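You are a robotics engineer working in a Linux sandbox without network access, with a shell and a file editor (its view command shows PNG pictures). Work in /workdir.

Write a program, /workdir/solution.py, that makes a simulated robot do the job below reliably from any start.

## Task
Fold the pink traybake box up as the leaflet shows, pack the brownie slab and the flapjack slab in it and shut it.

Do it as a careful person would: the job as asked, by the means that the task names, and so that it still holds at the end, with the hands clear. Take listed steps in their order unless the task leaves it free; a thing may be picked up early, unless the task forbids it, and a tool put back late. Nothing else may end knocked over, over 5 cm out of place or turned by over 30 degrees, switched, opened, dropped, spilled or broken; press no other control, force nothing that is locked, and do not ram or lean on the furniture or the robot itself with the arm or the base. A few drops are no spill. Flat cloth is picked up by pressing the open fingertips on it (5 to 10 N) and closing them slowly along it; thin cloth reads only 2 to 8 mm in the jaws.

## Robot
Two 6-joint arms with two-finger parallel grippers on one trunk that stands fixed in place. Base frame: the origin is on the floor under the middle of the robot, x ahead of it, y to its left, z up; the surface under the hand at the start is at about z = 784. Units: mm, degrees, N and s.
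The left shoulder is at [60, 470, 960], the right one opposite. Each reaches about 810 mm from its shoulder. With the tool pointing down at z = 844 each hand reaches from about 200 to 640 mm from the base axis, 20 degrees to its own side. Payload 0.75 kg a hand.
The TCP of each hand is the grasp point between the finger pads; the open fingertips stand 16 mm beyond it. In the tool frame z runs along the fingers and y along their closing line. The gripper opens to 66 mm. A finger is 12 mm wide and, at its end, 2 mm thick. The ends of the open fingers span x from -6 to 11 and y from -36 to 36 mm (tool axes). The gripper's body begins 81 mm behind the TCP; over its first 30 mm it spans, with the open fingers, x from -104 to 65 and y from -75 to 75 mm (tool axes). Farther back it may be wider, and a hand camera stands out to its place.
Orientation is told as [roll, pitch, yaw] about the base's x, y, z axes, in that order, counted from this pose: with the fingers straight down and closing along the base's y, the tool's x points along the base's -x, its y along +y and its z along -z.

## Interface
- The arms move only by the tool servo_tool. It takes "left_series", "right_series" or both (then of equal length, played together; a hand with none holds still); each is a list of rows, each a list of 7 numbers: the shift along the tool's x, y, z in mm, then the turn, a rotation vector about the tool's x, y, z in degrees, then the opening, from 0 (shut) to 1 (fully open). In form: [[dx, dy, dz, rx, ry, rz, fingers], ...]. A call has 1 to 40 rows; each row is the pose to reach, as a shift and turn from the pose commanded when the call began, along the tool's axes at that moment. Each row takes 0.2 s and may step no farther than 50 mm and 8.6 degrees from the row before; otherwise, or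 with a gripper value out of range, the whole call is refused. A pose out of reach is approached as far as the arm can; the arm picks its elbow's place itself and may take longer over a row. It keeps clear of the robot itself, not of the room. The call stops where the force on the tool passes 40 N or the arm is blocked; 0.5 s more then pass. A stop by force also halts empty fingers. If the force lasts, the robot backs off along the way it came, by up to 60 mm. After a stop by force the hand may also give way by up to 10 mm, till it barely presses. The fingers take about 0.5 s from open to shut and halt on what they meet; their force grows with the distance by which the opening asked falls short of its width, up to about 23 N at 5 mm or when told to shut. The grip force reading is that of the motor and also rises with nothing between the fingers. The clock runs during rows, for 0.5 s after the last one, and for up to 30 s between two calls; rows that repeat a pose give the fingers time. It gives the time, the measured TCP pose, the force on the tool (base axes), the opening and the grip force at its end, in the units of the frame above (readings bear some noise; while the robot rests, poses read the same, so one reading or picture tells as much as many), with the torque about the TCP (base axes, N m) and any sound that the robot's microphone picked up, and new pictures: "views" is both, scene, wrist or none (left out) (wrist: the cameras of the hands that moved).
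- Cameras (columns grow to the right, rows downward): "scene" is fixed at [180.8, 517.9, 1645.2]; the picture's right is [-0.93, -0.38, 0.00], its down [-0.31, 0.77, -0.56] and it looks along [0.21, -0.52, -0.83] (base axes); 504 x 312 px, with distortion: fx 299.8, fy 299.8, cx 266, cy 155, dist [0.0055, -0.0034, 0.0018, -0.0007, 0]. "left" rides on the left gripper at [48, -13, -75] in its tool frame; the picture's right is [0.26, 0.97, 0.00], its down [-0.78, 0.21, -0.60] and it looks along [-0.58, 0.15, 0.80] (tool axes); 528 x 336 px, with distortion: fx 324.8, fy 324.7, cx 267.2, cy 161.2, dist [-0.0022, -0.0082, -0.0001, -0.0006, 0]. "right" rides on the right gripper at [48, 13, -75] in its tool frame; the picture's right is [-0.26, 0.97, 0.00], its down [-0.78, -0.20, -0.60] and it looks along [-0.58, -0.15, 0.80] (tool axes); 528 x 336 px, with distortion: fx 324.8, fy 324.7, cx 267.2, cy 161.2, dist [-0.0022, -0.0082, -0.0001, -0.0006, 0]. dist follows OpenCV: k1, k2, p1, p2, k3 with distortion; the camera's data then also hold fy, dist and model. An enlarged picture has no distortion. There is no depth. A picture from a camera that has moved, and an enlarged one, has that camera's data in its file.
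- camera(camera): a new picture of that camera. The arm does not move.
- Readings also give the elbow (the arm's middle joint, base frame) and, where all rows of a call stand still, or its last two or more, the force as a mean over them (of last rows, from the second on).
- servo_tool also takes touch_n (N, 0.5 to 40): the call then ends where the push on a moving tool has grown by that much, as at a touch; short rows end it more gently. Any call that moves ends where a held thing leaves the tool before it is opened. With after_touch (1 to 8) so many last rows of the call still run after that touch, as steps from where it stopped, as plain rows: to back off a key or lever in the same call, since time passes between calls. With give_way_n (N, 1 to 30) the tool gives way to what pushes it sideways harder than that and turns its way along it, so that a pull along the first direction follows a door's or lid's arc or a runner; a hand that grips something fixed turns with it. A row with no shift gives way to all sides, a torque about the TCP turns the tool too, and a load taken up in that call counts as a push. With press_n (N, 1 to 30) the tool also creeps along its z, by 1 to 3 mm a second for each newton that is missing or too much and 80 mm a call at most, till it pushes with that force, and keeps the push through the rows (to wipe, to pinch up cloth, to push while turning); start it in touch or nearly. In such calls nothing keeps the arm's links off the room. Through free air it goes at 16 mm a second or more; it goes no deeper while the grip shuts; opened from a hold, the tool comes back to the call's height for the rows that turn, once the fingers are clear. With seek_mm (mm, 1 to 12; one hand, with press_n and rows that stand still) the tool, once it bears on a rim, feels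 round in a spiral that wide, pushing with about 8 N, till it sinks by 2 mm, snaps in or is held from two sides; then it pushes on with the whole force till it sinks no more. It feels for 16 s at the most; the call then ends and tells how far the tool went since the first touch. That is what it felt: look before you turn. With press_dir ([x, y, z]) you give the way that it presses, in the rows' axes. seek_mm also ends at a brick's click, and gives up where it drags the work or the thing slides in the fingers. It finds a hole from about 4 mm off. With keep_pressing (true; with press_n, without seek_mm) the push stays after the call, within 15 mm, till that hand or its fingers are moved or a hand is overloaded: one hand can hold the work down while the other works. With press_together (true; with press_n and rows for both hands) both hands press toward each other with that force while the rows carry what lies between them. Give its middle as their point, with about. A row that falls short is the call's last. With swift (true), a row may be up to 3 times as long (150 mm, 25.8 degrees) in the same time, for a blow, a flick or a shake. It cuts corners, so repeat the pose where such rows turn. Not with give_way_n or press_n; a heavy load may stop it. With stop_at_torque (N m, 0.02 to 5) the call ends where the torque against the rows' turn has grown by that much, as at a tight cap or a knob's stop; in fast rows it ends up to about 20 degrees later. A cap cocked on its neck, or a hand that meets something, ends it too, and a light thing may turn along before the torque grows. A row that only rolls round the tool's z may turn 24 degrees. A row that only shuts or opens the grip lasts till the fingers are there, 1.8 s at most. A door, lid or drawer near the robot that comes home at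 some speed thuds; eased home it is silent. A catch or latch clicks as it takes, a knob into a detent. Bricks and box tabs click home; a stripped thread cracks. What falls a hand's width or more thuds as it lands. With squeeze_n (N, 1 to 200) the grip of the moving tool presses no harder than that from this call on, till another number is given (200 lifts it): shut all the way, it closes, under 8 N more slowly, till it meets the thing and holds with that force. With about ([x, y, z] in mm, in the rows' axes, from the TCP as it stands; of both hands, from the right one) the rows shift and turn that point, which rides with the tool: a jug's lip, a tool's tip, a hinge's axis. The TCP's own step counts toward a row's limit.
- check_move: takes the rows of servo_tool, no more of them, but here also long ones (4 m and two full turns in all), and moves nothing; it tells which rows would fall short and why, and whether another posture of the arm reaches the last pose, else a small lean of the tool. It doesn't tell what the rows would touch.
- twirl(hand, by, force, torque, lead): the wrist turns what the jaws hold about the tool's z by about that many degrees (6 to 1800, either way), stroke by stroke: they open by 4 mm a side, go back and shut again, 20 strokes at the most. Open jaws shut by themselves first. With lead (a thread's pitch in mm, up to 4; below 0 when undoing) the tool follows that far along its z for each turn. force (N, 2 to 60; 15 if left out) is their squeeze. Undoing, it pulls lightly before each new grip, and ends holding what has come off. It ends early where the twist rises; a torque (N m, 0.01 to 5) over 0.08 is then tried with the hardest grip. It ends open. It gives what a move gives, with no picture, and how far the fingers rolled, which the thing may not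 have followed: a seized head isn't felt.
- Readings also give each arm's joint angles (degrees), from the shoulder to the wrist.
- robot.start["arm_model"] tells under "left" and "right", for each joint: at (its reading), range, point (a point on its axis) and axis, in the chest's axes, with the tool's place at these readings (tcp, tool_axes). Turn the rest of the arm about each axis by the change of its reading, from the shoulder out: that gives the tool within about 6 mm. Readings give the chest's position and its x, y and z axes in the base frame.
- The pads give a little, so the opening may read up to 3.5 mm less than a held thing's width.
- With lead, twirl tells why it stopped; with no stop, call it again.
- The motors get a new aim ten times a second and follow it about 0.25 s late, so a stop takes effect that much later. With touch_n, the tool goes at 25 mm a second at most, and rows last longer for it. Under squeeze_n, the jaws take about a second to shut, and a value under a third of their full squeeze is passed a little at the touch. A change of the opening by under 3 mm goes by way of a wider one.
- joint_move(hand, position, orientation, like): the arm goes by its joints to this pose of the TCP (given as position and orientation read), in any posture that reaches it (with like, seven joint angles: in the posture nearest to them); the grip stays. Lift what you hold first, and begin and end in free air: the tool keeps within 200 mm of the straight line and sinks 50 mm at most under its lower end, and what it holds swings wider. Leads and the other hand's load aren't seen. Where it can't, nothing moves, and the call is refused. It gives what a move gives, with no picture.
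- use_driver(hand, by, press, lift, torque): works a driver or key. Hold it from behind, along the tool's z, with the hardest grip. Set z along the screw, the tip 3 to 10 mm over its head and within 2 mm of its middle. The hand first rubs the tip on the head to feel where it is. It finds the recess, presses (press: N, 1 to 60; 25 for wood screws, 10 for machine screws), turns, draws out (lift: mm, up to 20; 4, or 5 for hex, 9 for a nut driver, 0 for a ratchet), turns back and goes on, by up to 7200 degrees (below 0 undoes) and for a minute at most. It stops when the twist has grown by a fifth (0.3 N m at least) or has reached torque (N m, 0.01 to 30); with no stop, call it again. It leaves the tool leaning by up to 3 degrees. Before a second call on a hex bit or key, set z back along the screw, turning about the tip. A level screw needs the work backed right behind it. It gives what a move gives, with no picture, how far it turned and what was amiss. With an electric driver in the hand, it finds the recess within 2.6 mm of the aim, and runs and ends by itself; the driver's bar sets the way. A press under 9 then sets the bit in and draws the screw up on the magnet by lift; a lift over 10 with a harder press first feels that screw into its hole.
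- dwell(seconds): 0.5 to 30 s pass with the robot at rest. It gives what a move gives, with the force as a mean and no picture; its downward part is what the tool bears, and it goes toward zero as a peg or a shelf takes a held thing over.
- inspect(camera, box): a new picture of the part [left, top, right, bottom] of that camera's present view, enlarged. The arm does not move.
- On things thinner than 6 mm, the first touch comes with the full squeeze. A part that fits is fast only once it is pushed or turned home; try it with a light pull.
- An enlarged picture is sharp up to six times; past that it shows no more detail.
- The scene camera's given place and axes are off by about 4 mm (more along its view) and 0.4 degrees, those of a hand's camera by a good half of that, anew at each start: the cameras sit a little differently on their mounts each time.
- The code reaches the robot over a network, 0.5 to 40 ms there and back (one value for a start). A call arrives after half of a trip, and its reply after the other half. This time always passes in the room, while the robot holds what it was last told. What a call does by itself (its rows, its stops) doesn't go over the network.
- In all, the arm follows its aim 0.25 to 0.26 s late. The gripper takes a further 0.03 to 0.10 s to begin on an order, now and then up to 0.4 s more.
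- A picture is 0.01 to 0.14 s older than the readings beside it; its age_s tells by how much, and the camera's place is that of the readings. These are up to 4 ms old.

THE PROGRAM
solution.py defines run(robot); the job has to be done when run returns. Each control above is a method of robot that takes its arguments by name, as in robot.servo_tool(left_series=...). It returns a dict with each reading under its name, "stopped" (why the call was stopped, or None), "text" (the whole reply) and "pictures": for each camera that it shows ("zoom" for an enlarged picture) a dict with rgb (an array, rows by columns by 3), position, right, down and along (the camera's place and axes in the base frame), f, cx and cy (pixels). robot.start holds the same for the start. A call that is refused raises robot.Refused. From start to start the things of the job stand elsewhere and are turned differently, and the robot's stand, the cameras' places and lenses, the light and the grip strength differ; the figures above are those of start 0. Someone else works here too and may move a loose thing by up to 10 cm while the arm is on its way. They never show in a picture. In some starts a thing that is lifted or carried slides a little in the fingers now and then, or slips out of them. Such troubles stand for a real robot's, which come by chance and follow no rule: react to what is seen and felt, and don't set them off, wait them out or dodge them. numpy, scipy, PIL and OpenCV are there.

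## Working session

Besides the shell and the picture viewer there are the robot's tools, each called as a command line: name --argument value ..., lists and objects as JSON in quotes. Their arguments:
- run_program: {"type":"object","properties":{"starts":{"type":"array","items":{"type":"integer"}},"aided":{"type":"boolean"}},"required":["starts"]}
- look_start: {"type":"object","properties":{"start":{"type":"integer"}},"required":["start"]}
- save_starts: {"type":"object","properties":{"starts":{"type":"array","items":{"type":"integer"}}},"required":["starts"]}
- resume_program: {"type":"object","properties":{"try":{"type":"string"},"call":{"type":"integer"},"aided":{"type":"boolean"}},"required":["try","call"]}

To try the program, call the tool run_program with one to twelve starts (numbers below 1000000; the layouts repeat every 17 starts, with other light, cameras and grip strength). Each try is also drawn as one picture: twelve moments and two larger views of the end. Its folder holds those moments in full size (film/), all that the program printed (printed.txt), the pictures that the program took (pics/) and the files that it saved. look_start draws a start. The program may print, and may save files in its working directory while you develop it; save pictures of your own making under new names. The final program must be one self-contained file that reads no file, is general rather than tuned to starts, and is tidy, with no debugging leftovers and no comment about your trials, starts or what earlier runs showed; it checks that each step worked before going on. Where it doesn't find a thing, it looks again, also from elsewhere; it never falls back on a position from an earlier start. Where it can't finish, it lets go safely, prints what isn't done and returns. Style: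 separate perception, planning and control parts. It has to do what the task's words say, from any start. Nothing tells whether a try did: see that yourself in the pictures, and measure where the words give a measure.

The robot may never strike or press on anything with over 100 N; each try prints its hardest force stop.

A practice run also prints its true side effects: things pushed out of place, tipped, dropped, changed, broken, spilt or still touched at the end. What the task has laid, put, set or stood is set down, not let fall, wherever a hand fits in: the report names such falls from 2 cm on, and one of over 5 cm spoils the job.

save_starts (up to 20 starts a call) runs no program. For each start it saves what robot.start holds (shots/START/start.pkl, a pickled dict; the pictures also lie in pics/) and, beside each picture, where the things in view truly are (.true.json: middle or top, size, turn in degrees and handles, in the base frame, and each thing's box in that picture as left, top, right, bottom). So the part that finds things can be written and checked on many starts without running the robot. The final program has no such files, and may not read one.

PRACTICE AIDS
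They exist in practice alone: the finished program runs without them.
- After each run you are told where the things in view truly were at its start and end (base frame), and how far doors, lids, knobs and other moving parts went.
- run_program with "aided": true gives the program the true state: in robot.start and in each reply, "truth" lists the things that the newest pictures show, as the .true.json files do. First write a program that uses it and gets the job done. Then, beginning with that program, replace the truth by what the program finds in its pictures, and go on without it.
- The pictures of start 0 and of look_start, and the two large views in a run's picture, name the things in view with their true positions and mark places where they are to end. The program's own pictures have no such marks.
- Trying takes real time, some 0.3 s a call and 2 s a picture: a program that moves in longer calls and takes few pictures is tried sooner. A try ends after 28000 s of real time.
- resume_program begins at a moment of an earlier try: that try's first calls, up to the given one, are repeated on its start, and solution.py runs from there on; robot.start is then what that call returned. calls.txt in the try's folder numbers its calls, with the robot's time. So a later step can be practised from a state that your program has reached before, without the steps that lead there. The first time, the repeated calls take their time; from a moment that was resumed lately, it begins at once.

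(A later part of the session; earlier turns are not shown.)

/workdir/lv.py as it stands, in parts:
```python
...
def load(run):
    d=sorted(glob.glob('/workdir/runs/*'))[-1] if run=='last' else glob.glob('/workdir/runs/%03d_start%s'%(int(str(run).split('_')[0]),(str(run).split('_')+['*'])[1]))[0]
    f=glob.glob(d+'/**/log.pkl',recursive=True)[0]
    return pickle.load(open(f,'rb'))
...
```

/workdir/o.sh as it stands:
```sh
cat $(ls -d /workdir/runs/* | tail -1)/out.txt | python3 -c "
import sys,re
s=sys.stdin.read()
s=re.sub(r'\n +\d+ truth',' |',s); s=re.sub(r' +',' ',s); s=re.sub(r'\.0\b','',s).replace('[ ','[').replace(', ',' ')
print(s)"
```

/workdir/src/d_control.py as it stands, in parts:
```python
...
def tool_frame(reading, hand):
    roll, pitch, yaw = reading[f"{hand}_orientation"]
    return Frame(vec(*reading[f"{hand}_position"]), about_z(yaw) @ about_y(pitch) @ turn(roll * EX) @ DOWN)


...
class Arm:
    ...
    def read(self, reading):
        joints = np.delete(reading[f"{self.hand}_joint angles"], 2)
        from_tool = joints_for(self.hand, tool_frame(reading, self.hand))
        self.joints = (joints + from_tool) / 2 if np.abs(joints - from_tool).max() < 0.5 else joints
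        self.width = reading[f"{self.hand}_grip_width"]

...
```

```bash
cd /workdir && cat src/e_job.py; cat dev/harness.py dev/x1.py mk.py
```

```text
class Job:
    CLEAR = 110.0  # fingertip height at which a hand passes over the walls
    HOLD = 18.0  # force with which a hand holds the box down

    def __init__(self, robot):
        self.rig = Rig(robot)
        self.box = None
        self.angles = {name: 0.0 for name in PANELS if name != "base"}

    # ---- moves in the box's frame ----

    def pose(self, hand):
        return self.rig.arms[hand].pose.placed(self.box.inverse())

    def move(self, hand, *path, **options):
        self.rig.move(**{hand: [pose.placed(self.box) for pose in path]}, **options)

    def rise(self, hand, height=CLEAR):
        pose = self.pose(hand).pressing(0)
        if pose.p[2] < height - 1:
            above = within_reach(hand, pose.at_height(height).placed(self.box)).placed(self.box.inverse())
            self.move(hand, pose, pose.shifted(z=8), above)

    def hover(self, hand, pose, height=CLEAR):
        self.rise(hand, height)
        self.rig.swing(**{hand: pose.at_height(height).placed(self.box)})

    def hold(self, hand, x, y, R, force=HOLD):
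        pose = resting_on((x, y, CARD), R)
        self.hover(hand, pose)
        self.move(hand, pose.shifted(z=14), pose.shifted(z=5), pose, pose.pressing(force))

    def park(self, *hands):
        self.rig.swing(**{hand: parked(hand) for hand in hands})

    # ---- steps ----

    def survey(self):
        for hand in HANDS:
            self.rig.jump(hand, parked(hand))
        self.look()

    def square_up(self):
        goal = Frame.on_table(395, 185, 0)
        self.hold("left", 0, 170, facing(180, -10, 15), 8)
        self.hold("right", 0, -115, facing(200, -15, -30), 8)
        self.slide(goal, HANDS)
        for hand in HANDS:
            self.rise(hand)
        self.park("right")
        self.look()

    def slide(self, goal, hands):
        """Drags the box over the table by the hands that press on it."""
        frames = [Frame.on_table(*(self.box.p + t * (goal.p - self.box.p))[:2], self.box.yaw + t * wrap(goal.yaw - self.box.yaw))
                  for t in np.linspace(0, 1, 6)]
        paths = {}
        for hand in hands:
            path = [self.pose(hand).placed(frame) for frame in frames]
            drag = TABLE_FRICTION * -path[0].force[2] * unit(path[-1].p - path[0].p)
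            paths[hand] = [pose._replace(force=pose.force + drag) for pose in path] + path[-1:]
        self.rig.move(**paths, step=12, spin=3)
        self.box = goal

    def pinch(self, name, along, width, camera, roll):
        self.moving = [name]
        plan = Pinch(name, along, width, camera)
        down = plan.pose()
        self.hover("left", down, 70)
        self.move("left", down.shifted(z=18), down.shifted(z=10))
        self.rig.settle("left")
        self.move("left", down.shifted(z=3), down, down.pressing(20), step=5)
        self.move("left", *[down.pressing(20).opened(0)] * 2, squeeze_n=12)
        gap = self.rig.arms["left"].width
        self.move("left", *[plan.pose(a, gap).pressing(18).opened(0) for a in np.linspace(0, roll, int(roll / 3))])
        self.look()
        self.rig.wait(3)
        loose = plan.pose(roll)
        self.move("left", loose.pressing(8), loose.pressing(8), loose, loose.shifted(z=10), plan.pose().shifted(z=70), squeeze_n=200)
        self.look()

    def start_creases(self):
        self.pinch("near side", 0, 59.2, 90, 31)
        self.pinch("far side", 0, 59.2, 90, 31)
        self.pinch("inner wall", -12, 55.6, 180, 31)

    def sweep(self, hand, entry, path, seconds):
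        self.hover(hand, entry[0])
        self.move(hand, entry[0].shifted(z=22), entry[0].shifted(z=10))
        self.rig.settle(hand)
        self.move(hand, *entry, *path[:2], step=4)
        self.move(hand, *path[2:], step=15)
        self.look()
        self.rig.wait(seconds)

    def fold_sides(self):
        self.hover("left", Pose(vec(-80, 90, 0), facing(90)))
        self.hold("right", 0, -50, facing(-90, -4, -42))
        for side in ("near", "far"):
            self.moving = [f"{side} side"]
            entry, path = side_fold(side, self.angles, 151)
            self.sweep("left", entry, path, 12)
            self.move("left", *path[:5:-1])
            self.look()
            self.rise("left")

    def fold_ear(self, name, to, seconds):
        self.moving = [name]
        path = ear_fold(name, self.angles, to)
        self.hover("left", path[0], 90)
        self.move("left", *path, step=15)
        self.look()
        self.rig.wait(seconds)
        self.move("left", *path[:len(path) // 2 - 1:-1])
        self.look()
        self.rise("left", 90)

    def fold_back_ears(self):
        for side in ("far", "near"):
            self.fold_ear(f"{side} back ear", 145, 8)

    def fold_front_ears(self):
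        for side, x in (("near", 55), ("far", -55)):
            self.hover("left", Pose(vec(0, 40, 0), facing(180, 0, 10)), 100)
            self.hold("right", x, -130, facing(180, 0, -40))
            self.fold_ear(f"{side} front ear", 152, 8)

    def right_sides(self):
        for side, sx in (("far", 1), ("near", -1)):
            name = f"{side} side"
            self.moving = [name]
            R = facing(90, 0, 10)
            path = [against(name, {name: a}, spot_on(name, 0, 46), R, 50.0, [sx], push) for a, push in ((70, 0), (84, 1), (94, 2))]
            self.hover("left", path[0], 85)
            self.move("left", *path)
            self.look()
            self.move("left", path[0])
            self.look()
            self.rise("left", 85)

    def raise_front(self):
        self.hold("left", 2, 35, facing(225, 1, 28))
        self.rise("right")
        self.look()
        self.moving = ["front wall", "wall top", "inner wall"]
        entry, path = front_raise(self.angles)
        self.sweep("right", entry, path, 8)
        self.move("right", *path[:len(path) // 2:-1], path[len(path) // 2].shifted(y=-20))
        self.look()

    def bring_over(self):
        goal = Frame.on_table(395, 70, 0)
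        self.rig.swing(right=Pose(vec(-12, -190, 130), facing(180, -6, -25)).placed(goal))
        self.move("left", self.pose("left").pressing(10))
        self.slide(goal, ["left"])
        self.move("left", self.pose("left").pressing(self.HOLD))
        self.look()

    def roll_front(self):
        path = front_roll(self.angles)
        self.move("right", path[0].shifted(y=-25))
        self.rig.settle("right")
        self.move("right", *path, step=10)
        self.move("right", wall_squeeze(2, 22).shifted(y=4), wall_squeeze(6, 12))
        for _ in range(3):
            self.move("right", wall_squeeze(14), wall_squeeze(14), wall_squeeze(-2))
            if self.rig.arms["right"].width < 10.5:
                break
        self.move("right", *[wall_squeeze(0, 30)] * 2)
        self.rise("right", 90)
        self.look()

    def pack_slab(self, name, x):
        place = self.box.times(Frame(vec(x, 2, CARD), np.eye(3)))
        slab, grip = max(slab_grips(self.slabs[name], (18, 23, 28), (0,)),
                         key=lambda way: min(ease("right", way[1].placed(way[0])), ease("right", way[1].shifted(z=70).placed(place)), 15))
        take = grip.placed(slab).placed(self.box.inverse()).opened(OPEN)
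        put = grip.shifted(x, 2, CARD).opened(0)
        self.hover("right", take, 80)
        self.move("right", take.shifted(z=36), take.shifted(z=24))
        self.rig.settle("right")
        self.move("right", take, step=12)
        self.move("right", *[take.opened(0)] * 3, squeeze_n=10)
        self.look()
        self.hover("right", put, 82)
        self.rig.settle("right")
        self.move("right", put.shifted(z=36), put.shifted(z=24))
        self.rig.settle("right")
        self.move("right", put.pressing(2), step=8)
        self.look()
        self.move("right", *[put.opened(SLAB[0] + 5)] * 2, squeeze_n=200)
        self.rise("right", 85)
        self.look()

    def pack(self):
        self.hover("left", Pose(vec(0, 220, 0), facing(180)))
        self.look()
        self.pack_slab("brownie", -27.5)
        self.pack_slab("flapjack", 26.5)

    def pull_in(self):
        grip = wall_squeeze(0, 32).at_height(36)
        self.hover("right", grip, 85)
        self.move("right", grip)
        self.move("right", grip.opened(0), grip.opened(0))
        self.slide(Frame.on_table(405, -35, 0), ["right"])
        self.move("right", grip, grip)
        self.rise("right", 85)
        self.look()

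    def start_lid_creases(self):
        self.pinch("near wing", 224, 51.3, 90, 30)
        self.pinch("far wing", 224, 51.3, 90, 30)
        self.pinch("flap", 0, 49.6, 180, 30)

    def fold_lid_panels(self):
        self.hold("right", 0, 147, facing(180, -8, -23))
        for side in ("near", "far"):
            self.moving = [f"{side} wing"]
            entry, path = wing_fold(side, self.angles, 165)
            self.sweep("left", entry, path, 10)
            self.move("left", *path[:5:-1])
            self.look()
            self.rise("left", 85)
        self.moving = ["flap"]
        entry, path = flap_fold(self.angles, 90)
        self.sweep("left", entry, path, 1)
        self.move("left", *path[:0:-1])
        self.look()


# ---------------- dev harness ----------------
import pickle, base64, zlib, sys, traceback
np.set_printoptions(precision=1, suppress=True, linewidth=200)
LOG = []; CKPT = {}
def freeze(x):
    if isinstance(x, Proxy): return ('@robot',)
    if isinstance(x, tuple) and hasattr(x, '_fields'): return ('@nt', type(x).__name__, [freeze(v) for v in x])
    if isinstance(x, dict): return {k: freeze(v) for k, v in x.items() if k not in ('pictures', 'truth')}
    if isinstance(x, list): return [freeze(v) for v in x]
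    if type(x).__name__ in globals() and hasattr(x, '__dict__'): return ('@ob', type(x).__name__, freeze(x.__dict__))
    return x
def thaw(x, robot):
    if isinstance(x, tuple) and x and isinstance(x[0], str):
        if x[0] == '@robot': return robot
        if x[0] == '@nt': return globals()[x[1]](*[thaw(v, robot) for v in x[2]])
        if x[0] == '@ob':
            o = object.__new__(globals()[x[1]]); o.__dict__.update(thaw(x[2], robot)); return o
    if isinstance(x, dict): return {k: thaw(v, robot) for k, v in x.items()}
    if isinstance(x, list): return [thaw(v, robot) for v in x]
    return x
def tname(n): return n.replace('pink traybake box ', '').replace('pink traybake box', 'base').replace('left', 'near').replace('right', 'far').replace('lid ', '')
def short(n): return ''.join(w[0] for w in n.split()).upper() if n not in ('flap', 'front wall') else n[:2].upper()
CENTRE = {'base': (0, 0), 'near front ear': (-111, -102.7), 'far front ear': (111, -102.7), 'near back ear': (-111, 102.6), 'far back ear': (111, 102.6), 'inner wall': (0, -171.8), 'wall top': (0, -139.1), 'front wall': (0, -106.2), 'near side': (-111.1, 0), 'far side': (111.1, 0), 'near wing': (-99.4, 210.7), 'far wing': (99.4, 210.7), 'back wall': (0, 106.2), 'lid': (0, 207.3), 'flap': (0, 303.5)}
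def true_state(truth, old):
    T = {tname(t['name']): t for t in truth}
    ang = {n: T[n]['now'] if n in T and 'now' in T[n] else old.get(n, 0.) for n in PANELS if n != 'base'}
    F = panel_frames(ang); ns = [n for n in CENTRE if n in T]
    if len(ns) < 3: return None, ang, T
    a = np.array([complex(*F[n].out([*CENTRE[n], 1.4])[:2]) for n in ns]); b = np.array([complex(*T[n]['centre'][:2]) for n in ns])
    r = np.sum((b - b.mean()) * np.conj(a - a.mean())); r /= abs(r); c = b.mean() - r * a.mean()
    return Frame.on_table(c.real, c.imag, np.degrees(np.angle(r))), ang, T
def state_text(box, ang, old={}):
    return '(%.1f %.1f %.1f) ' % (*box.p[:2], box.yaw) + ' '.join('%s=%.0f' % (short(n), a) for n, a in ang.items() if abs(a - old.get(n, 0)) > 1)
class Proxy:
    def __init__(s, robot, n): s._r = robot; s.n = n; s.start = robot.start; s.Refused = robot.Refused; s.job = None; s.last = robot.start; s.tag = ''
    def __getattr__(s, name):
        def call(**kw):
            r = getattr(s._r, name)(**kw); s.n += 1; s.last = r
            if not DRY: LOG.append({'n': s.n, 'tag': s.tag, 'call': name, 'kw': kw, 'r': dict(r), 'job': freeze(s.job) if r.get('pictures') else None})
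            if r.get('sound') or 'heard' in r.get('text', ''): print('  SOUND', s.n, [l for l in r['text'].split('\n') if 'sound' in l or 'heard' in l])
            if r.get('stopped') or 'out of reach' in r.get('text', ''): print('  STOP', s.n, [l for l in r['text'].split('\n') if 'reach' in l or 'stopped' in l])
            return r
        return call
def snap(job, half=190, at=(0, 20, 40), tag=None):
    rb = job.rig.robot; c = job.sc; d = job.box.out(at) - c['position']; z = d @ c['along']
    u = [c['cx'] + c['f'] * (d @ c['right']) / z, c['cy'] + c['f'] * (d @ c['down']) / z]; k = c['f'] * half / z
    return rb.inspect(camera='scene', box=[int(x) for x in (max(0, u[0] - k), max(0, u[1] - k * .62), min(504, u[0] + k), min(312, u[1] + k * .62))])
def true_look(job, *a, **k):
    rb = job.rig.robot
    if getattr(job, 'sc', None) is None:
        r = rb.camera(camera='scene'); job.sc = {k: np.array(v) for k, v in r['pictures']['scene'].items() if k in ('position', 'right', 'down', 'along', 'f', 'cx', 'cy')}
    else: r = snap(job, 290, (0, 50, 30))
    box, ang, T = true_state(r['truth'], job.angles)
    print('  %d look %s%s' % (rb.n, state_text(box, ang, job.angles), ' tilt %s' % T['base']['tilt'] if T.get('base', {}).get('tilt') else ''))
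    job.box, job.angles = box, ang
    if not hasattr(job, 'slabs'): job.slabs = {}; T = {t['name']: t for t in rb.camera(camera='scene')['truth']}
    for n in SLABS:
        t = T.get(n + ' slab')
        if t:
            f = Frame.on_table(*t['centre'][:2], t['yaw'] - 90)
            if n in job.slabs and np.linalg.norm(f.p - job.slabs[n].p) > 1.5: print('     ', n, box.into(t['centre']), 'yaw %.0f' % wrap(f.yaw - box.yaw, 180), t.get('tilt'))
            job.slabs[n] = f
_move = Rig.move
TRACE = []
def noisy_move(rig, left=None, right=None, **k):
    n = max(len(left or []), len(right or []))
    if n > 1 and not DRY and any(f.name in TRACE for f in traceback.extract_stack()[-4:]) and not {'rise', 'swing'} & {f.name for f in traceback.extract_stack()}:
        for i in range(n):
            _move(rig, left and [left[min(i, len(left) - 1)]], right and [right[min(i, len(right) - 1)]], **k); job = rig.robot.job
            for h, p in zip(HANDS, (left, right)):
                a = rig.arms[h]
                if p: print('  %s%s e%s' % (h[0], job.box.into(a.tips.p).round().astype(int), ((a.tips.p - a.pose.p) @ job.box.R).round().astype(int)), end='')
            b = job.box; true_look(job); job.box = b
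        return
    _move(rig, left, right, **k); job = rig.robot.job
    if VERBOSE and job and job.box:
        for h, p in zip(HANDS, (left, right)):
            a = rig.arms[h]; e = (a.tips.p - a.pose.p) @ job.box.R
            if p and (VERBOSE > 1 or np.abs(e).max() > 2.5): print('  %d %s %s err %s F%s w%.0f' % (rig.robot.n, h[0], job.box.into(a.tips.p).round().astype(int), e, np.round(np.array(rig.reply[h + '_force']) @ job.box.R).astype(int), a.width))
Rig.move = noisy_move; Rig.carrying = False; Arm.exact = True
DRY = False; VERBOSE = 1; BLOB = None; CALS = None
def run(robot):
    so = sys.stdout
    if not DRY: sys.stdout = open('out.txt', 'w')
    try:
        if BLOB:
            n, st = pickle.loads(zlib.decompress(base64.b64decode(BLOB))); rb = Proxy(robot, n); job = thaw(st, rb)
        else:
            rb = Proxy(robot, 0); job = Job(rb)
            if CALS:
                for h, a in job.rig.arms.items(): a.model = ArmModel(h, np.array(CALS[h])); a.restart(a.commanded, a.width, False)
        rb.job = job
        if DRY: robot.attach(job)
        for step in STEPS:
            name = step if isinstance(step, str) else step.__name__; rb.tag = name
            print('==', name, 'call', rb.n, 't %.0f' % job.rig.reply['clock'])
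            getattr(job, step)() if isinstance(step, str) else step(job)
            CKPT[name] = (rb.n, freeze(job))
        print('== end call', rb.n, 't %.0f' % job.rig.reply['clock'])
    except Exception as e:
        print('EXC', repr(e), [(f.name, f.lineno) for f in traceback.extract_tb(e.__traceback__)][1:])
        if not DRY: true_look(job)
    finally:
        if not DRY: pickle.dump(LOG, open('log.pkl', 'wb')); pickle.dump(CKPT, open('ckpt.pkl', 'wb')); sys.stdout.close(); sys.stdout = so
Job.look=true_look; CALS=CAL28; VERBOSE=1
STEPS=['pack','pull_in','start_lid_creases','fold_lid_panels']
"""mk.py EXP.py [RUN STEP] : build a dev solution.py (optionally resuming after STEP of RUN)"""
import sys,glob,pickle,base64,zlib,numpy as np
s=''.join(open(f).read() for f in sorted(glob.glob('/workdir/src/*.py')))+open('/workdir/dev/harness.py').read()
exec(open('/workdir/dev/cal.py').read())
s+='CAL28=%r\n'%{h:np.concatenate([CAL[28][h][k] for k in ('off','mt','mr','bt','br','flex','ln')]).tolist() for h in ('left','right')}
if len(sys.argv)>2:
    r=sys.argv[2].split('_')+['*']; d=glob.glob('/workdir/runs/%03d_start%s'%(int(r[0]),r[1]))[0]; c=pickle.load(open(d+'/ckpt.pkl','rb'))[sys.argv[3]]
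    s+='BLOB=%r\n'%base64.b64encode(zlib.compress(pickle.dumps(c))); print('resume',d.split('/')[-1],'call',c[0])
open('/workdir/solution.py','w').write(s+open(sys.argv[1]).read()); compile(s,'s','exec')
```

```bash
cd /workdir && cat lv.py; ./o.sh | head -60; python3 -c "
import lv
L=lv.load('last')
for e in L:
    r=e['r']
    if e['call']=='servo_tool':
        kw=e['kw']
        print(e['n'],e['tag'],'t%.1f'%r['clock'],[k for k in kw if k not in ('left_series','right_series')], len(kw.get('right_series',[])), 'op %.2f'%(kw['right_series'][-1][-1] if 'right_series' in kw else -1), 'w',r['right_grip_width'],'ff',r['right_finger_force'],r['right_position'])
"; ls runs/032*; cat runs/032*/printed.txt | tail -20
```

```text
"""lv.py RUN [from to] [-cN] [-sS] [-k cam] : montage of logged pictures -> pics/m.png"""
import sys,glob,pickle,cv2,numpy as np
def load(run):
    d=sorted(glob.glob('/workdir/runs/*'))[-1] if run=='last' else glob.glob('/workdir/runs/%03d_start%s'%(int(str(run).split('_')[0]),(str(run).split('_')+['*'])[1]))[0]
    f=glob.glob(d+'/**/log.pkl',recursive=True)[0]
    return pickle.load(open(f,'rb'))
def tile(ims,cols,out='/workdir/pics/m.png'):
    H=max(i.shape[0] for i in ims);W=max(i.shape[1] for i in ims)
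    cols=min(cols,len(ims)); rows=(len(ims)+cols-1)//cols
    o=np.zeros((H*rows,W*cols,3),np.uint8)
    for k,i in enumerate(ims): o[k//cols*H:k//cols*H+i.shape[0],k%cols*W:k%cols*W+i.shape[1]]=i
    cv2.imwrite(out,o[:,:,::-1])
if __name__=='__main__':
    o={x[1]:x[2:] for x in sys.argv[1:] if x.startswith('-')}; a=[x for x in sys.argv[1:] if not x.startswith('-')]
    L=load(a[0]); lo,hi=(int(a[1]),int(a[2])) if len(a)>2 else (0,1e9)
    ims=[]
    for e in L:
        for c,p in (e['r'].get('pictures') or {}).items():
            if lo<=e['n']<=hi and ('k' not in o or c in o['k'].split(',')) and ('t' not in o or any(t in e['tag'] for t in o['t'].split(','))):
                im=p['rgb']
                if 'r' in o and p['position'][2]<1300: im=im[::-1,::-1]
                im=(255*(im/255.)**float(o.get('g',0.8))).astype('uint8')
                s=float(o.get('s',1))
                im=cv2.resize(im,None,fx=s,fy=s,interpolation=cv2.INTER_AREA if s<1 else cv2.INTER_CUBIC)
                cv2.putText(im,'%d %s %s'%(e['n'],c,e['tag']),(3,14),0,0.5,(255,255,0),1); ims.append(im)
    print(len(ims)); tile(ims,int(o.get('c',3)),'/workdir/pics/%s.png'%o.get('o','m'))
== pack call 188 t 453
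 189 l [-6 29 107] err [-0.9 1.7 -2.8] F[1 -1 -1] w0
 191 l [-2 221 106] err [-2.2 0.8 -4.5] F[3 -2 -1] w66
 192 look (403.2 75.5 2.2) 
 196 r [-105 -310 77] err [-1. -1.5 -2.8] F[1 1 -2] w66
 201 look (403.2 75.5 2.2) 
 brownie [-107.1 -309.7 9. ] yaw -5 0
 205 r [-28 4 33] err [-0.3 0. -3.3] F[1 1 -1] w32
 208 look (403.2 75.6 2.2) 
 brownie [-27.1 3.5 13. ] yaw -0 0
 209 r [-24 6 17] err [3. 2.2 5.3] F[2 4 0] w51
 210 r [-25 4 92] err [2.9 0.4 7.3] F[-2 -4 -1] w51
 211 look (403.2 75.6 2.2) 
 218 r [75 -345 84] err [2.1 -0.4 3.6] F[1 0 0] w66
 219 r [75 -343 35] err [2.6 1.1 1.6] F[0 0 -1] w66
 223 look (403.2 75.5 2.2) 
 flapjack [71.9 -345.5 9. ] yaw 72 0
 233 r [29 3 41] err [2.6 -1.4 4.3] F[1 -1 3] w44
 234 r [30 3 40] err [3.4 -0.5 3.6] F[5 1 7] w44
 235 r [29 4 17] err [2.2 0. 4.3] F[-3 -5 4] w41
 236 look (403.2 186.1 11.3) 
 brownie [-27.5 1.4 12. ] yaw -0 0
 flapjack [6.8 -112.6 43. ] yaw -7 41
EXC Trouble("the right hand can't reach that far") [('pack' 869) ('pack_slab' 861) ('move' 686) ('noisy_move' 976) ('move' 584)]
 237 look (403.2 186.1 11.3) 

189 pack t456.1 [] 0 op -1.00 w 30.4 ff 0.1 [397.8, 5.6, 890.5]
190 pack t458.6 [] 0 op -1.00 w 30.4 ff 0.1 [398.0, 5.9, 891.5]
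191 pack t460.0 [] 0 op -1.00 w 30.4 ff 0.1 [398.0, 5.9, 891.7]
194 pack t462.3 [] 8 op 1.00 w 65.8 ff 0.0 [360.5, -113.7, 889.6]
195 pack t464.0 [] 6 op 1.00 w 65.8 ff 0.1 [323.0, -214.3, 880.6]
196 pack t465.4 [] 4 op 1.00 w 65.8 ff 0.1 [310.7, -248.3, 877.7]
197 pack t467.0 [] 5 op 1.00 w 65.8 ff 0.1 [311.4, -247.9, 833.8]
198 pack t468.2 [] 3 op 1.00 w 65.8 ff 0.1 [312.5, -247.2, 832.3]
199 pack t469.5 [] 4 op 1.00 w 65.8 ff 0.1 [310.2, -248.5, 807.9]
200 pack t473.5 ['squeeze_n'] 6 op 0.00 w 35.7 ff 7.6 [311.1, -248.0, 808.8]
202 pack t475.5 [] 7 op 0.00 w 33.4 ff 8.2 [310.5, -247.7, 880.4]
203 pack t479.3 [] 16 op 0.00 w 32.5 ff 8.4 [376.1, 68.3, 886.0]
204 pack t480.4 [] 3 op 0.00 w 32.5 ff 7.9 [378.9, 68.5, 885.1]
205 pack t482.0 [] 5 op 0.00 w 32.5 ff 8.0 [377.8, 69.1, 837.8]
206 pack t483.2 [] 3 op 0.00 w 32.5 ff 7.4 [379.7, 69.7, 842.0]
207 pack t484.8 [] 5 op 0.00 w 32.5 ff 7.7 [377.5, 68.1, 817.2]
209 pack t486.4 ['squeeze_n'] 5 op 0.77 w 51.4 ff 0.1 [380.5, 71.5, 821.7]
210 pack t488.4 [] 7 op 0.77 w 51.4 ff 0.1 [380.1, 68.9, 897.6]
212 pack t490.2 [] 6 op 1.00 w 65.9 ff 0.1 [397.9, 12.9, 892.1]
213 pack t492.0 [] 6 op 1.00 w 65.9 ff 0.0 [415.1, -41.5, 890.3]
214 pack t493.7 [] 6 op 1.00 w 65.9 ff 0.2 [431.0, -96.6, 885.9]
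215 pack t495.5 [] 6 op 1.00 w 65.9 ff 0.1 [447.6, -151.1, 883.1]
216 pack t497.4 [] 6 op 1.00 w 65.9 ff 0.0 [463.8, -210.1, 879.7]
217 pack t499.0 [] 5 op 1.00 w 65.9 ff 0.1 [476.3, -257.7, 878.2]
218 pack t500.1 [] 3 op 1.00 w 65.9 ff 0.1 [479.4, -268.4, 877.9]
219 pack t501.9 [] 5 op 1.00 w 65.9 ff 0.0 [479.9, -266.7, 829.9]
220 pack t503.0 [] 3 op 1.00 w 65.9 ff 0.2 [477.8, -267.6, 828.7]
221 pack t504.4 [] 4 op 1.00 w 65.9 ff 0.1 [476.5, -269.1, 805.0]
222 pack t507.6 ['squeeze_n'] 6 op 0.00 w 43.7 ff 8.3 [477.4, -268.9, 805.5]
224 pack t509.6 [] 7 op 0.00 w 43.7 ff 7.6 [476.2, -268.9, 875.5]
225 pack t511.3 [] 5 op 0.00 w 43.7 ff 7.9 [470.5, -218.9, 877.5]
226 pack t512.8 [] 5 op 0.00 w 43.7 ff 7.9 [465.1, -169.0, 878.9]
227 pack t514.3 [] 5 op 0.00 w 43.7 ff 8.1 [459.1, -121.4, 881.6]
228 pack t515.9 [] 5 op 0.00 w 43.7 ff 8.1 [453.5, -74.5, 882.2]
229 pack t517.6 [] 6 op 0.00 w 43.7 ff 8.2 [446.5, -20.3, 883.6]
230 pack t519.5 [] 6 op 0.00 w 43.7 ff 8.1 [437.3, 38.6, 884.5]
231 pack t521.0 [] 5 op 0.00 w 43.7 ff 8.4 [432.4, 67.9, 885.8]
232 pack t522.2 [] 3 op 0.00 w 43.7 ff 7.9 [431.9, 68.0, 883.7]
233 pack t523.7 [] 5 op 0.00 w 43.7 ff 8.4 [435.1, 68.0, 844.7]
234 pack t524.9 [] 3 op 0.00 w 43.8 ff 8.7 [435.6, 69.2, 844.5]
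235 pack t527.0 [] 5 op 0.00 w 41.4 ff 8.1 [434.5, 69.8, 821.0]
calls.txt
ckpt.pkl
film
film.png
log.pkl
out.txt
pics
printed.txt
solution.py
```

```bash
cd /workdir && cat > /tmp/a.py <<'E'
import sys; sys.path.insert(0,'/workdir')
import lv,glob
exec(''.join(open(f).read() for f in sorted(glob.glob('/workdir/src/*.py'))))
L=lv.load('last'); R0=None
for e in L:
    r=e['r']
    if e['call']=='servo_tool' and e['n']>=222:
        F=tool_frame(r,'right')
        if R0 is None: R0=F.R
        M=F.R@R0.T
        print(e['n'],F.p.round(),'tilt %.0f'%np.degrees(np.arccos(M[2,2])),np.round(r['right_joint angles']))
E
python3 /tmp/a.py; cat dry.py design.py ed.py; cat dev/vis.py
```

```text
222 [ 477. -269.  806.] tilt nan [ 34.  27.   0. 108. -39.  32. -95.]
224 [ 476. -269.  876.] tilt 0 [  34.   19.    0.  106.  -30.   42. -106.]
225 [ 470. -219.  878.] tilt 19 [ 38.  22.   0. 100. -23.  44. -70.]
226 [ 465. -169.  879.] tilt 34 [ 41.  25.   0.  92. -16.  47. -35.]
227 [ 459. -121.  882.] tilt 43 [43. 29.  0. 85. -8. 49. -1.]
228 [454. -74. 882.] tilt 44 [45. 33.  0. 78. -0. 51. 33.]
229 [446. -20. 884.] tilt 33 [47. 39.  0. 67. 10. 54. 72.]
230 [437.  39. 884.] tilt 13 [ 48.  48.   0.  54.  19.  58. 112.]
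231 [432.  68. 886.] tilt 5 [ 49.  53.   0.  44.  24.  61. 132.]
232 [432.  68. 884.] tilt 5 [ 49.  53.   0.  44.  24.  60. 132.]
233 [435.  68. 845.] tilt 5 [ 49.  57.   0.  44.  25.  59. 130.]
234 [436.  69. 844.] tilt 4 [ 49.  58.   0.  42.  25.  60. 131.]
235 [434.  70. 821.] tilt 4 [ 49.  59.   0.  44.  25.  56. 129.]
"""dry.py [x y yaw]: run the built solution.py on a fake robot, report clearances"""
import sys,pickle,numpy as np
G={'__name__':'sol'}; exec(compile(open('/workdir/solution.py').read(),'solution.py','exec'),G); globals().update({k:v for k,v in G.items() if k[0]!='_'})
G['DRY']=True; G['VERBOSE']=0
def surf(P):
    h=ConvexHull(P); E={tuple(sorted((s[i],s[j]))) for s in h.simplices for i,j in ((0,1),(1,2),(0,2))}
    return np.vstack([np.linspace(P[a],P[b],int(np.linalg.norm(P[a]-P[b])/12)+2) for a,b in E])
FS=surf(FINGER.points); PS=np.vstack([surf(s.points) for s in PALM])
def pts(p): return np.vstack([(FS+p.gap/2*EY)*(1,s,1) for s in (1,-1)]+[PS])@p.R.T+p.p
def fill(o):
    g=np.mgrid[o[:,0].min():o[:,0].max():10,o[:,1].min():o[:,1].max():10].reshape(2,-1).T
    return lifted(np.vstack([rim_points(o,4),[p for p in g if cv2.pointPolygonTest(o.astype('float32'),tuple(map(float,p)),False)>=0] or o]),1.4)
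PP={n:fill(p.outline) for n,p in PANELS.items()}
FR=[]
class Fake:
    Refused=RuntimeError
    def __init__(s): s.start=pickle.load(open('/workdir/shots/11/start.pkl','rb'))
    def attach(s,job): s.job=job
    def dwell(s,**k): return {}
F=Fake(); SEQ={}
_c=Arm.command
def command(a,pose,moving=True):
    SEQ.setdefault(a.hand,[]).append(pose); return _c(a,pose,moving)
Arm.command=command
def send(rig,commands,options):
    job=F.job; n=len(next(iter(SEQ.values()))); W={}
    def note(k,v,lim):
        if v<lim: W[k]=min(W.get(k,1e9),v)
    fr=panel_frames(job.angles); mv=getattr(job,'moving',[])
    for i in range(n):
        P={h:SEQ[h][i] if h in SEQ else rig.arms[h].pose for h in HANDS}
        P={h:p.opened(60) if p.gap==0 and 'pinch' in [f.name for f in traceback.extract_stack()] and h=='left' else p for h,p in P.items()}
        note('hands',hand_distance((pts(P['left'])-P['right'].p)@P['right'].R,P['right'].gap).min(),15)
        for h in SEQ:
            p=P[h]; X=pts(p); q=rig.arms[h].model.readings_for(p)
            note(h[0]+'.elbow',q[2],36); note(h[0]+'.q4',q[4],20); note(h[0]+'.q4max',124-q[4],5); note(h[0]+'.q3',172-abs(q[3]),50); note(h[0]+'.q5',172-abs(q[5]),12)
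            note(h[0]+'.platform',np.maximum(X[:,0]-182,X[:,2]-833).min(),20); note(h[0]+'.palmz',X[-len(PS):,2].min()-784,25)
            note(h[0]+'.leaflet',(590+(X[:,2]-784)*.35-X[:,0]).min(),0)
            if job.box:
                for m in PANELS:
                    Q=fr[m].out(PP[m])
                    if m in mv or Q[:,2].max()<4: continue
                    note(h[0]+':'+short(m),hand_distance((job.box.out(Q)-p.p)@p.R,p.gap).min()-1.4,5)
    st=[f for f in traceback.extract_stack() if f.filename=='solution.py' and f.name not in('run','move','noisy_move')]
    F.t=getattr(F,'t',0)+.2*len(next(iter(commands.values())))+.5; rig.reply={'clock':F.t}
    if W: print('  ','/'.join('%s:%d'%(f.name,f.lineno) for f in st[-2:]),' '.join('%s=%.0f'%kv for kv in W.items()))
    FR.append((P,job.box,dict(job.angles),st[-1].name))
    for h,c in commands.items():
        a=rig.arms[h]; a.commanded=Frame(*c[-1][:2]); a.joints=a.model.readings_for(a.pose); a.width=60 if options.get('squeeze_n',200)<100 else a.pose.gap
    SEQ.clear()
Rig._send=send
def wait(rig,s):
    job=F.job; F.t+=s
    for m in getattr(job,'moving',[]): job.angles[m]=max(job.angles[m],rest_angle(LAST.get(m,31) if s>3 else 31))
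Rig.wait=wait
LAST={}; _a=G['against']
def ag(name,angles,*a): LAST.update(angles); return _a(name,angles,*a)
G['against']=ag
def look(job,*a,**k):
    job.slabs={'brownie':Frame.on_table(311,-239,-3),'flapjack':Frame.on_table(487,-265,-106)}
    if job.box is None: job.box=Frame.on_table(455,19,-4)
    elif len(sys.argv)>3 and not hasattr(F,'done'): job.box=Frame.on_table(*map(float,sys.argv[1:4])); F.done=1
Job.look=look; G['snap']=lambda *a,**k:None; G['true_look']=look
G['run'](F)
"""offline design helpers: exec this, then worst(L,R,angles,moving,boxes)"""
import glob,itertools,sys
exec(''.join(open(f).read() for f in sorted(glob.glob('/workdir/src/*.py'))))
np.set_printoptions(precision=1,suppress=True,linewidth=200)
_s=open('/workdir/dry.py').read(); exec(_s[_s.index('def surf'):_s.index('FR=[]')])
MOD={h:ArmModel(h) for h in HANDS}
def short(n): return ''.join(w[0] for w in n.split()).upper() if n not in ('flap', 'front wall') else n[:2].upper()
A0={n:0. for n in PANELS if n!='base'}
BA=[(385,170,0),(410,170,0),(410,215,0),(385,215,0)]
def worst(L,R,angles,moving=(),boxes=BA):
    W={}
    def note(k,v): W[k]=min(W.get(k,1e9),v)
    fr=panel_frames(angles); n=max(len(L),len(R))
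    for i in range(n):
        if L and R:
            a,b=L[min(i,len(L)-1)],R[min(i,len(R)-1)]; note('hands',hand_distance((pts(a)-b.p)@b.R,b.gap).min()-5)
    for h,path in zip(HANDS,(L,R)):
        for p in path:
            X=pts(p); note(h[0]+'.palmz',X[-len(PS):,2].min()-15)
            for m in PANELS:
                Q=fr[m].out(PP[m])
                if m in moving or Q[:,2].max()<4: continue
                note(h[0]+':'+short(m),2*(hand_distance((Q-p.p)@p.R,p.gap).min()-1.4))
            for b in boxes:
                B=Frame.on_table(*b); w=p.placed(B); q=joints_for(h,Frame(w.p-w.R@TIP,w.R)); Y=B.out(X)
                note(h[0]+'.reach',597-np.linalg.norm(w.p-215.7*w.R[:,2]-SHOULDER[h])); note(h[0]+'.q4',1.5*(q[4]-10)); note(h[0]+'.q4max',2*(124-q[4])); note(h[0]+'.q3',140-abs(q[3])); note(h[0]+'.q5',165-abs(q[5]))
                note(h[0]+'.platform',np.maximum(Y[:,0]-182,Y[:,2]-833).min()-5); note(h[0]+'.leaflet',(615+(Y[:,2]-784)*.35-Y[:,0]).min())
    return sorted(W.items(),key=lambda kv:kv[1])
def best(f,*grids,top=5):
    o=[(a,f(*a)) for a in itertools.product(*grids)]
    o.sort(key=lambda x:sum(np.exp(-v/5) for k,v in x[1]))
    for a,w in o[:top]: print(' ',a,' '.join('%s=%.0f'%kv for kv in w[:5]))
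def ed(f,*pairs):
    import glob
    p=glob.glob('/workdir/src/%s_*.py'%f)[0] if len(f)==1 else '/workdir/'+f
    s=open(p).read()
    for a,b in zip(pairs[::2],pairs[1::2]):
        if isinstance(a,tuple):
            i=s.index(a[0]); j=s.index(a[1],i+1) if a[1] else len(s); s=s[:i]+b+s[j:]
        else:
            assert a in s,('missing',a); s=s.replace(a,b)
    open(p,'w').write(s)
from scipy.optimize import least_squares
from scipy import ndimage
CARD=2.8
HALF=[(60.5,328.3),(72.2,278.7),(77.7,278.7),(77.7,270.7),(128.3,251),(128.3,197.8),(117.3,174.7),(104.7,157.6),(91.5,146.7),(77.7,141.9),(77.7,135.6),(81.4,135.6),None,
      (84.5,132.3),(129,132.3),(138.8,112.3),(138.8,73.4),(140.7,73.4),(140.7,-73.4),(138.8,-73.4),(138.8,-112.3),(129,-132.3),(84.5,-132.3),None,
      (83.1,-135.6),(78.7,-135.6),(78.7,-142.5),(75.6,-198.1),(62,-198.1),(60,-201.1),(29,-201.1),(27,-198.1)]
def outline(step=4.):
    ring=HALF+[None if p is None else (-p[0],p[1]) for p in HALF[::-1]]+HALF[:1]
    for s in (1,-1):
        x0,x1=sorted((s*26.5,s*63.3)); ring+=[None,(x0,-66.7),(x0,-71.5),(x1,-71.5),(x1,-66.7),(x0,-66.7)]
    P=[];N=[];T=[]
    for a,b in zip(ring,ring[1:]):
        if a is None or b is None: continue
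        a=np.array(a);b=np.array(b);l=np.linalg.norm(b-a)
        if l<8: continue
        t=(b-a)/l
        for s in np.linspace(2.5,l-2.5,max(2,int(l/step))): P.append([*(a+t*s),CARD]);N.append([-t[1],t[0],0]);T.append([*t,0])
    return np.array(P),np.array(N),np.array(T)
class Cam:
    def __init__(s,pic):
        s.rgb=pic['rgb']; s.p=np.array(pic['position'],float)
        u,_,vt=np.linalg.svd(np.column_stack([pic['right'],pic['down'],pic['along']])); s.R=u@vt
        s.f=np.array([pic['f'],pic.get('fy',pic['f'])]); s.c=np.array([pic['cx'],pic['cy']]); s.k=np.array(pic.get('dist',np.zeros(5)))
        s.H,s.W=s.rgb.shape[:2]
    def proj(s,P,p=None,R=None):
        d=(np.asarray(P)-(s.p if p is None else p))@(s.R if R is None else R); z=np.maximum(d[...,2],1.)
        x=np.clip(d[...,0]/z,-1.6,1.6);y=np.clip(d[...,1]/z,-1.6,1.6);r=x*x+y*y;k=s.k;m=1+r*(k[0]+r*(k[1]+r*k[4]))
        return np.stack([x*m+2*k[2]*x*y+k[3]*(r+2*x*x),y*m+k[2]*(r+2*y*y)+2*k[3]*x*y],-1)*s.f+s.c
    def inside(s,u,m=2): return (u[...,0]>m)&(u[...,0]<s.W-1-m)&(u[...,1]>m)&(u[...,1]<s.H-1-m)
def sample(im,u): return ndimage.map_coordinates(im,[u[...,1],u[...,0]],order=1,mode='nearest')
def features(c):
    im=cv2.GaussianBlur(c.rgb.astype('float32'),(0,0),0.8); S=im.sum(2)+1
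    a=(im[...,0]-im[...,1])/S; bl=(im[...,2]-im[...,1])/S
    pk=(a>0.06)&(bl>-0.04)&(S>150)
    lum=np.median(S[pk]) if pk.sum()>200 else 450
    wh=(S>lum)&(a<0.05)
    k=np.median(im[...,0][wh]/im[...,1][wh]) if wh.sum()>200 else 1.03
    red=im[...,0]-k*im[...,1]; red/=np.median(red[pk]) if pk.sum()>200 else 50
    dark=cv2.morphologyEx((S<0.6*lum).astype('uint8'),cv2.MORPH_OPEN,np.ones((7,7)))
    c.pink=red*(bl>-0.07); c.dark=cv2.dilate(dark,np.ones((7,7))).astype('float32')
def match(c,P,N,T,W):
    u=c.proj(P); t=c.proj(P+T)-u; t/=np.linalg.norm(t,axis=1,keepdims=True)+1e-9
    n=np.column_stack([-t[:,1],t[:,0]]); n*=np.sign(np.sum(n*(c.proj(P+N)-u),1))[:,None]
    ds=np.arange(-W-2,W+2.01,0.5); U=u[:,None]+ds[None,:,None]*n[:,None]
    f=sample(c.pink,U); bad=(sample(c.dark,U)>0)|~c.inside(U,3)
    gr=(f[:,:-6]+f[:,1:-5]-f[:,5:-1]-f[:,6:])/2; d=ds[3:-3]
    i=np.argmax((gr*~bad[:,3:-3]*(1-0.3*(d/W)**2))[:,1:-1],1)+1; r=np.arange(len(u))
    g0,g1,g2=gr[r,i-1],gr[r,i],gr[r,i+1]
    good=(g1>0.35)&(g1>=g0)&(g1>=g2)&~bad[r,i+3]&((P-c.p)@c.R[:,2]>20)
    off=d[i]+0.25*(g0-g2)/np.minimum(g0-2*g1+g2,-1e-6)
    return good,u+off[:,None]*n,n,c.inside(u,3)&(sample(c.dark,u)==0)
def fit_cam(c,P,N,T,pivot,Ws=(30,20,12,6,3,3)):
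    p0,R0=c.p.copy(),c.R.copy(); x=np.zeros(6)
    def pose(x): r=Rot.from_rotvec(np.radians(x[3:])).as_matrix(); return pivot+r@(p0-pivot)+x[:3],r@R0
    for W in Ws:
        good,v,n,vis=match(c,P,N,T,W)
        def res(x): return np.r_[np.sum((c.proj(P[good],*pose(x))-v[good])*n[good],1),x[:3]/10,x[3:]/4]
        o=least_squares(res,x,loss='cauchy',f_scale=W/5); x=o.x; c.p,c.R=pose(x)
    r=o.fun[:-6]
    return dict(x=x,n=int((np.abs(r)<1).sum()),vis=int(vis.sum()),rms=np.sqrt(np.mean(np.minimum(r*r,4))),info=o.jac.T@o.jac,P=P[good],v=v[good],nn=n[good])/tmp/a.py:11: RuntimeWarning: invalid value encountered in arccos
  print(e['n'],F.p.round(),'tilt %.0f'%np.degrees(np.arccos(M[2,2])),np.round(r['right_joint angles']))
```

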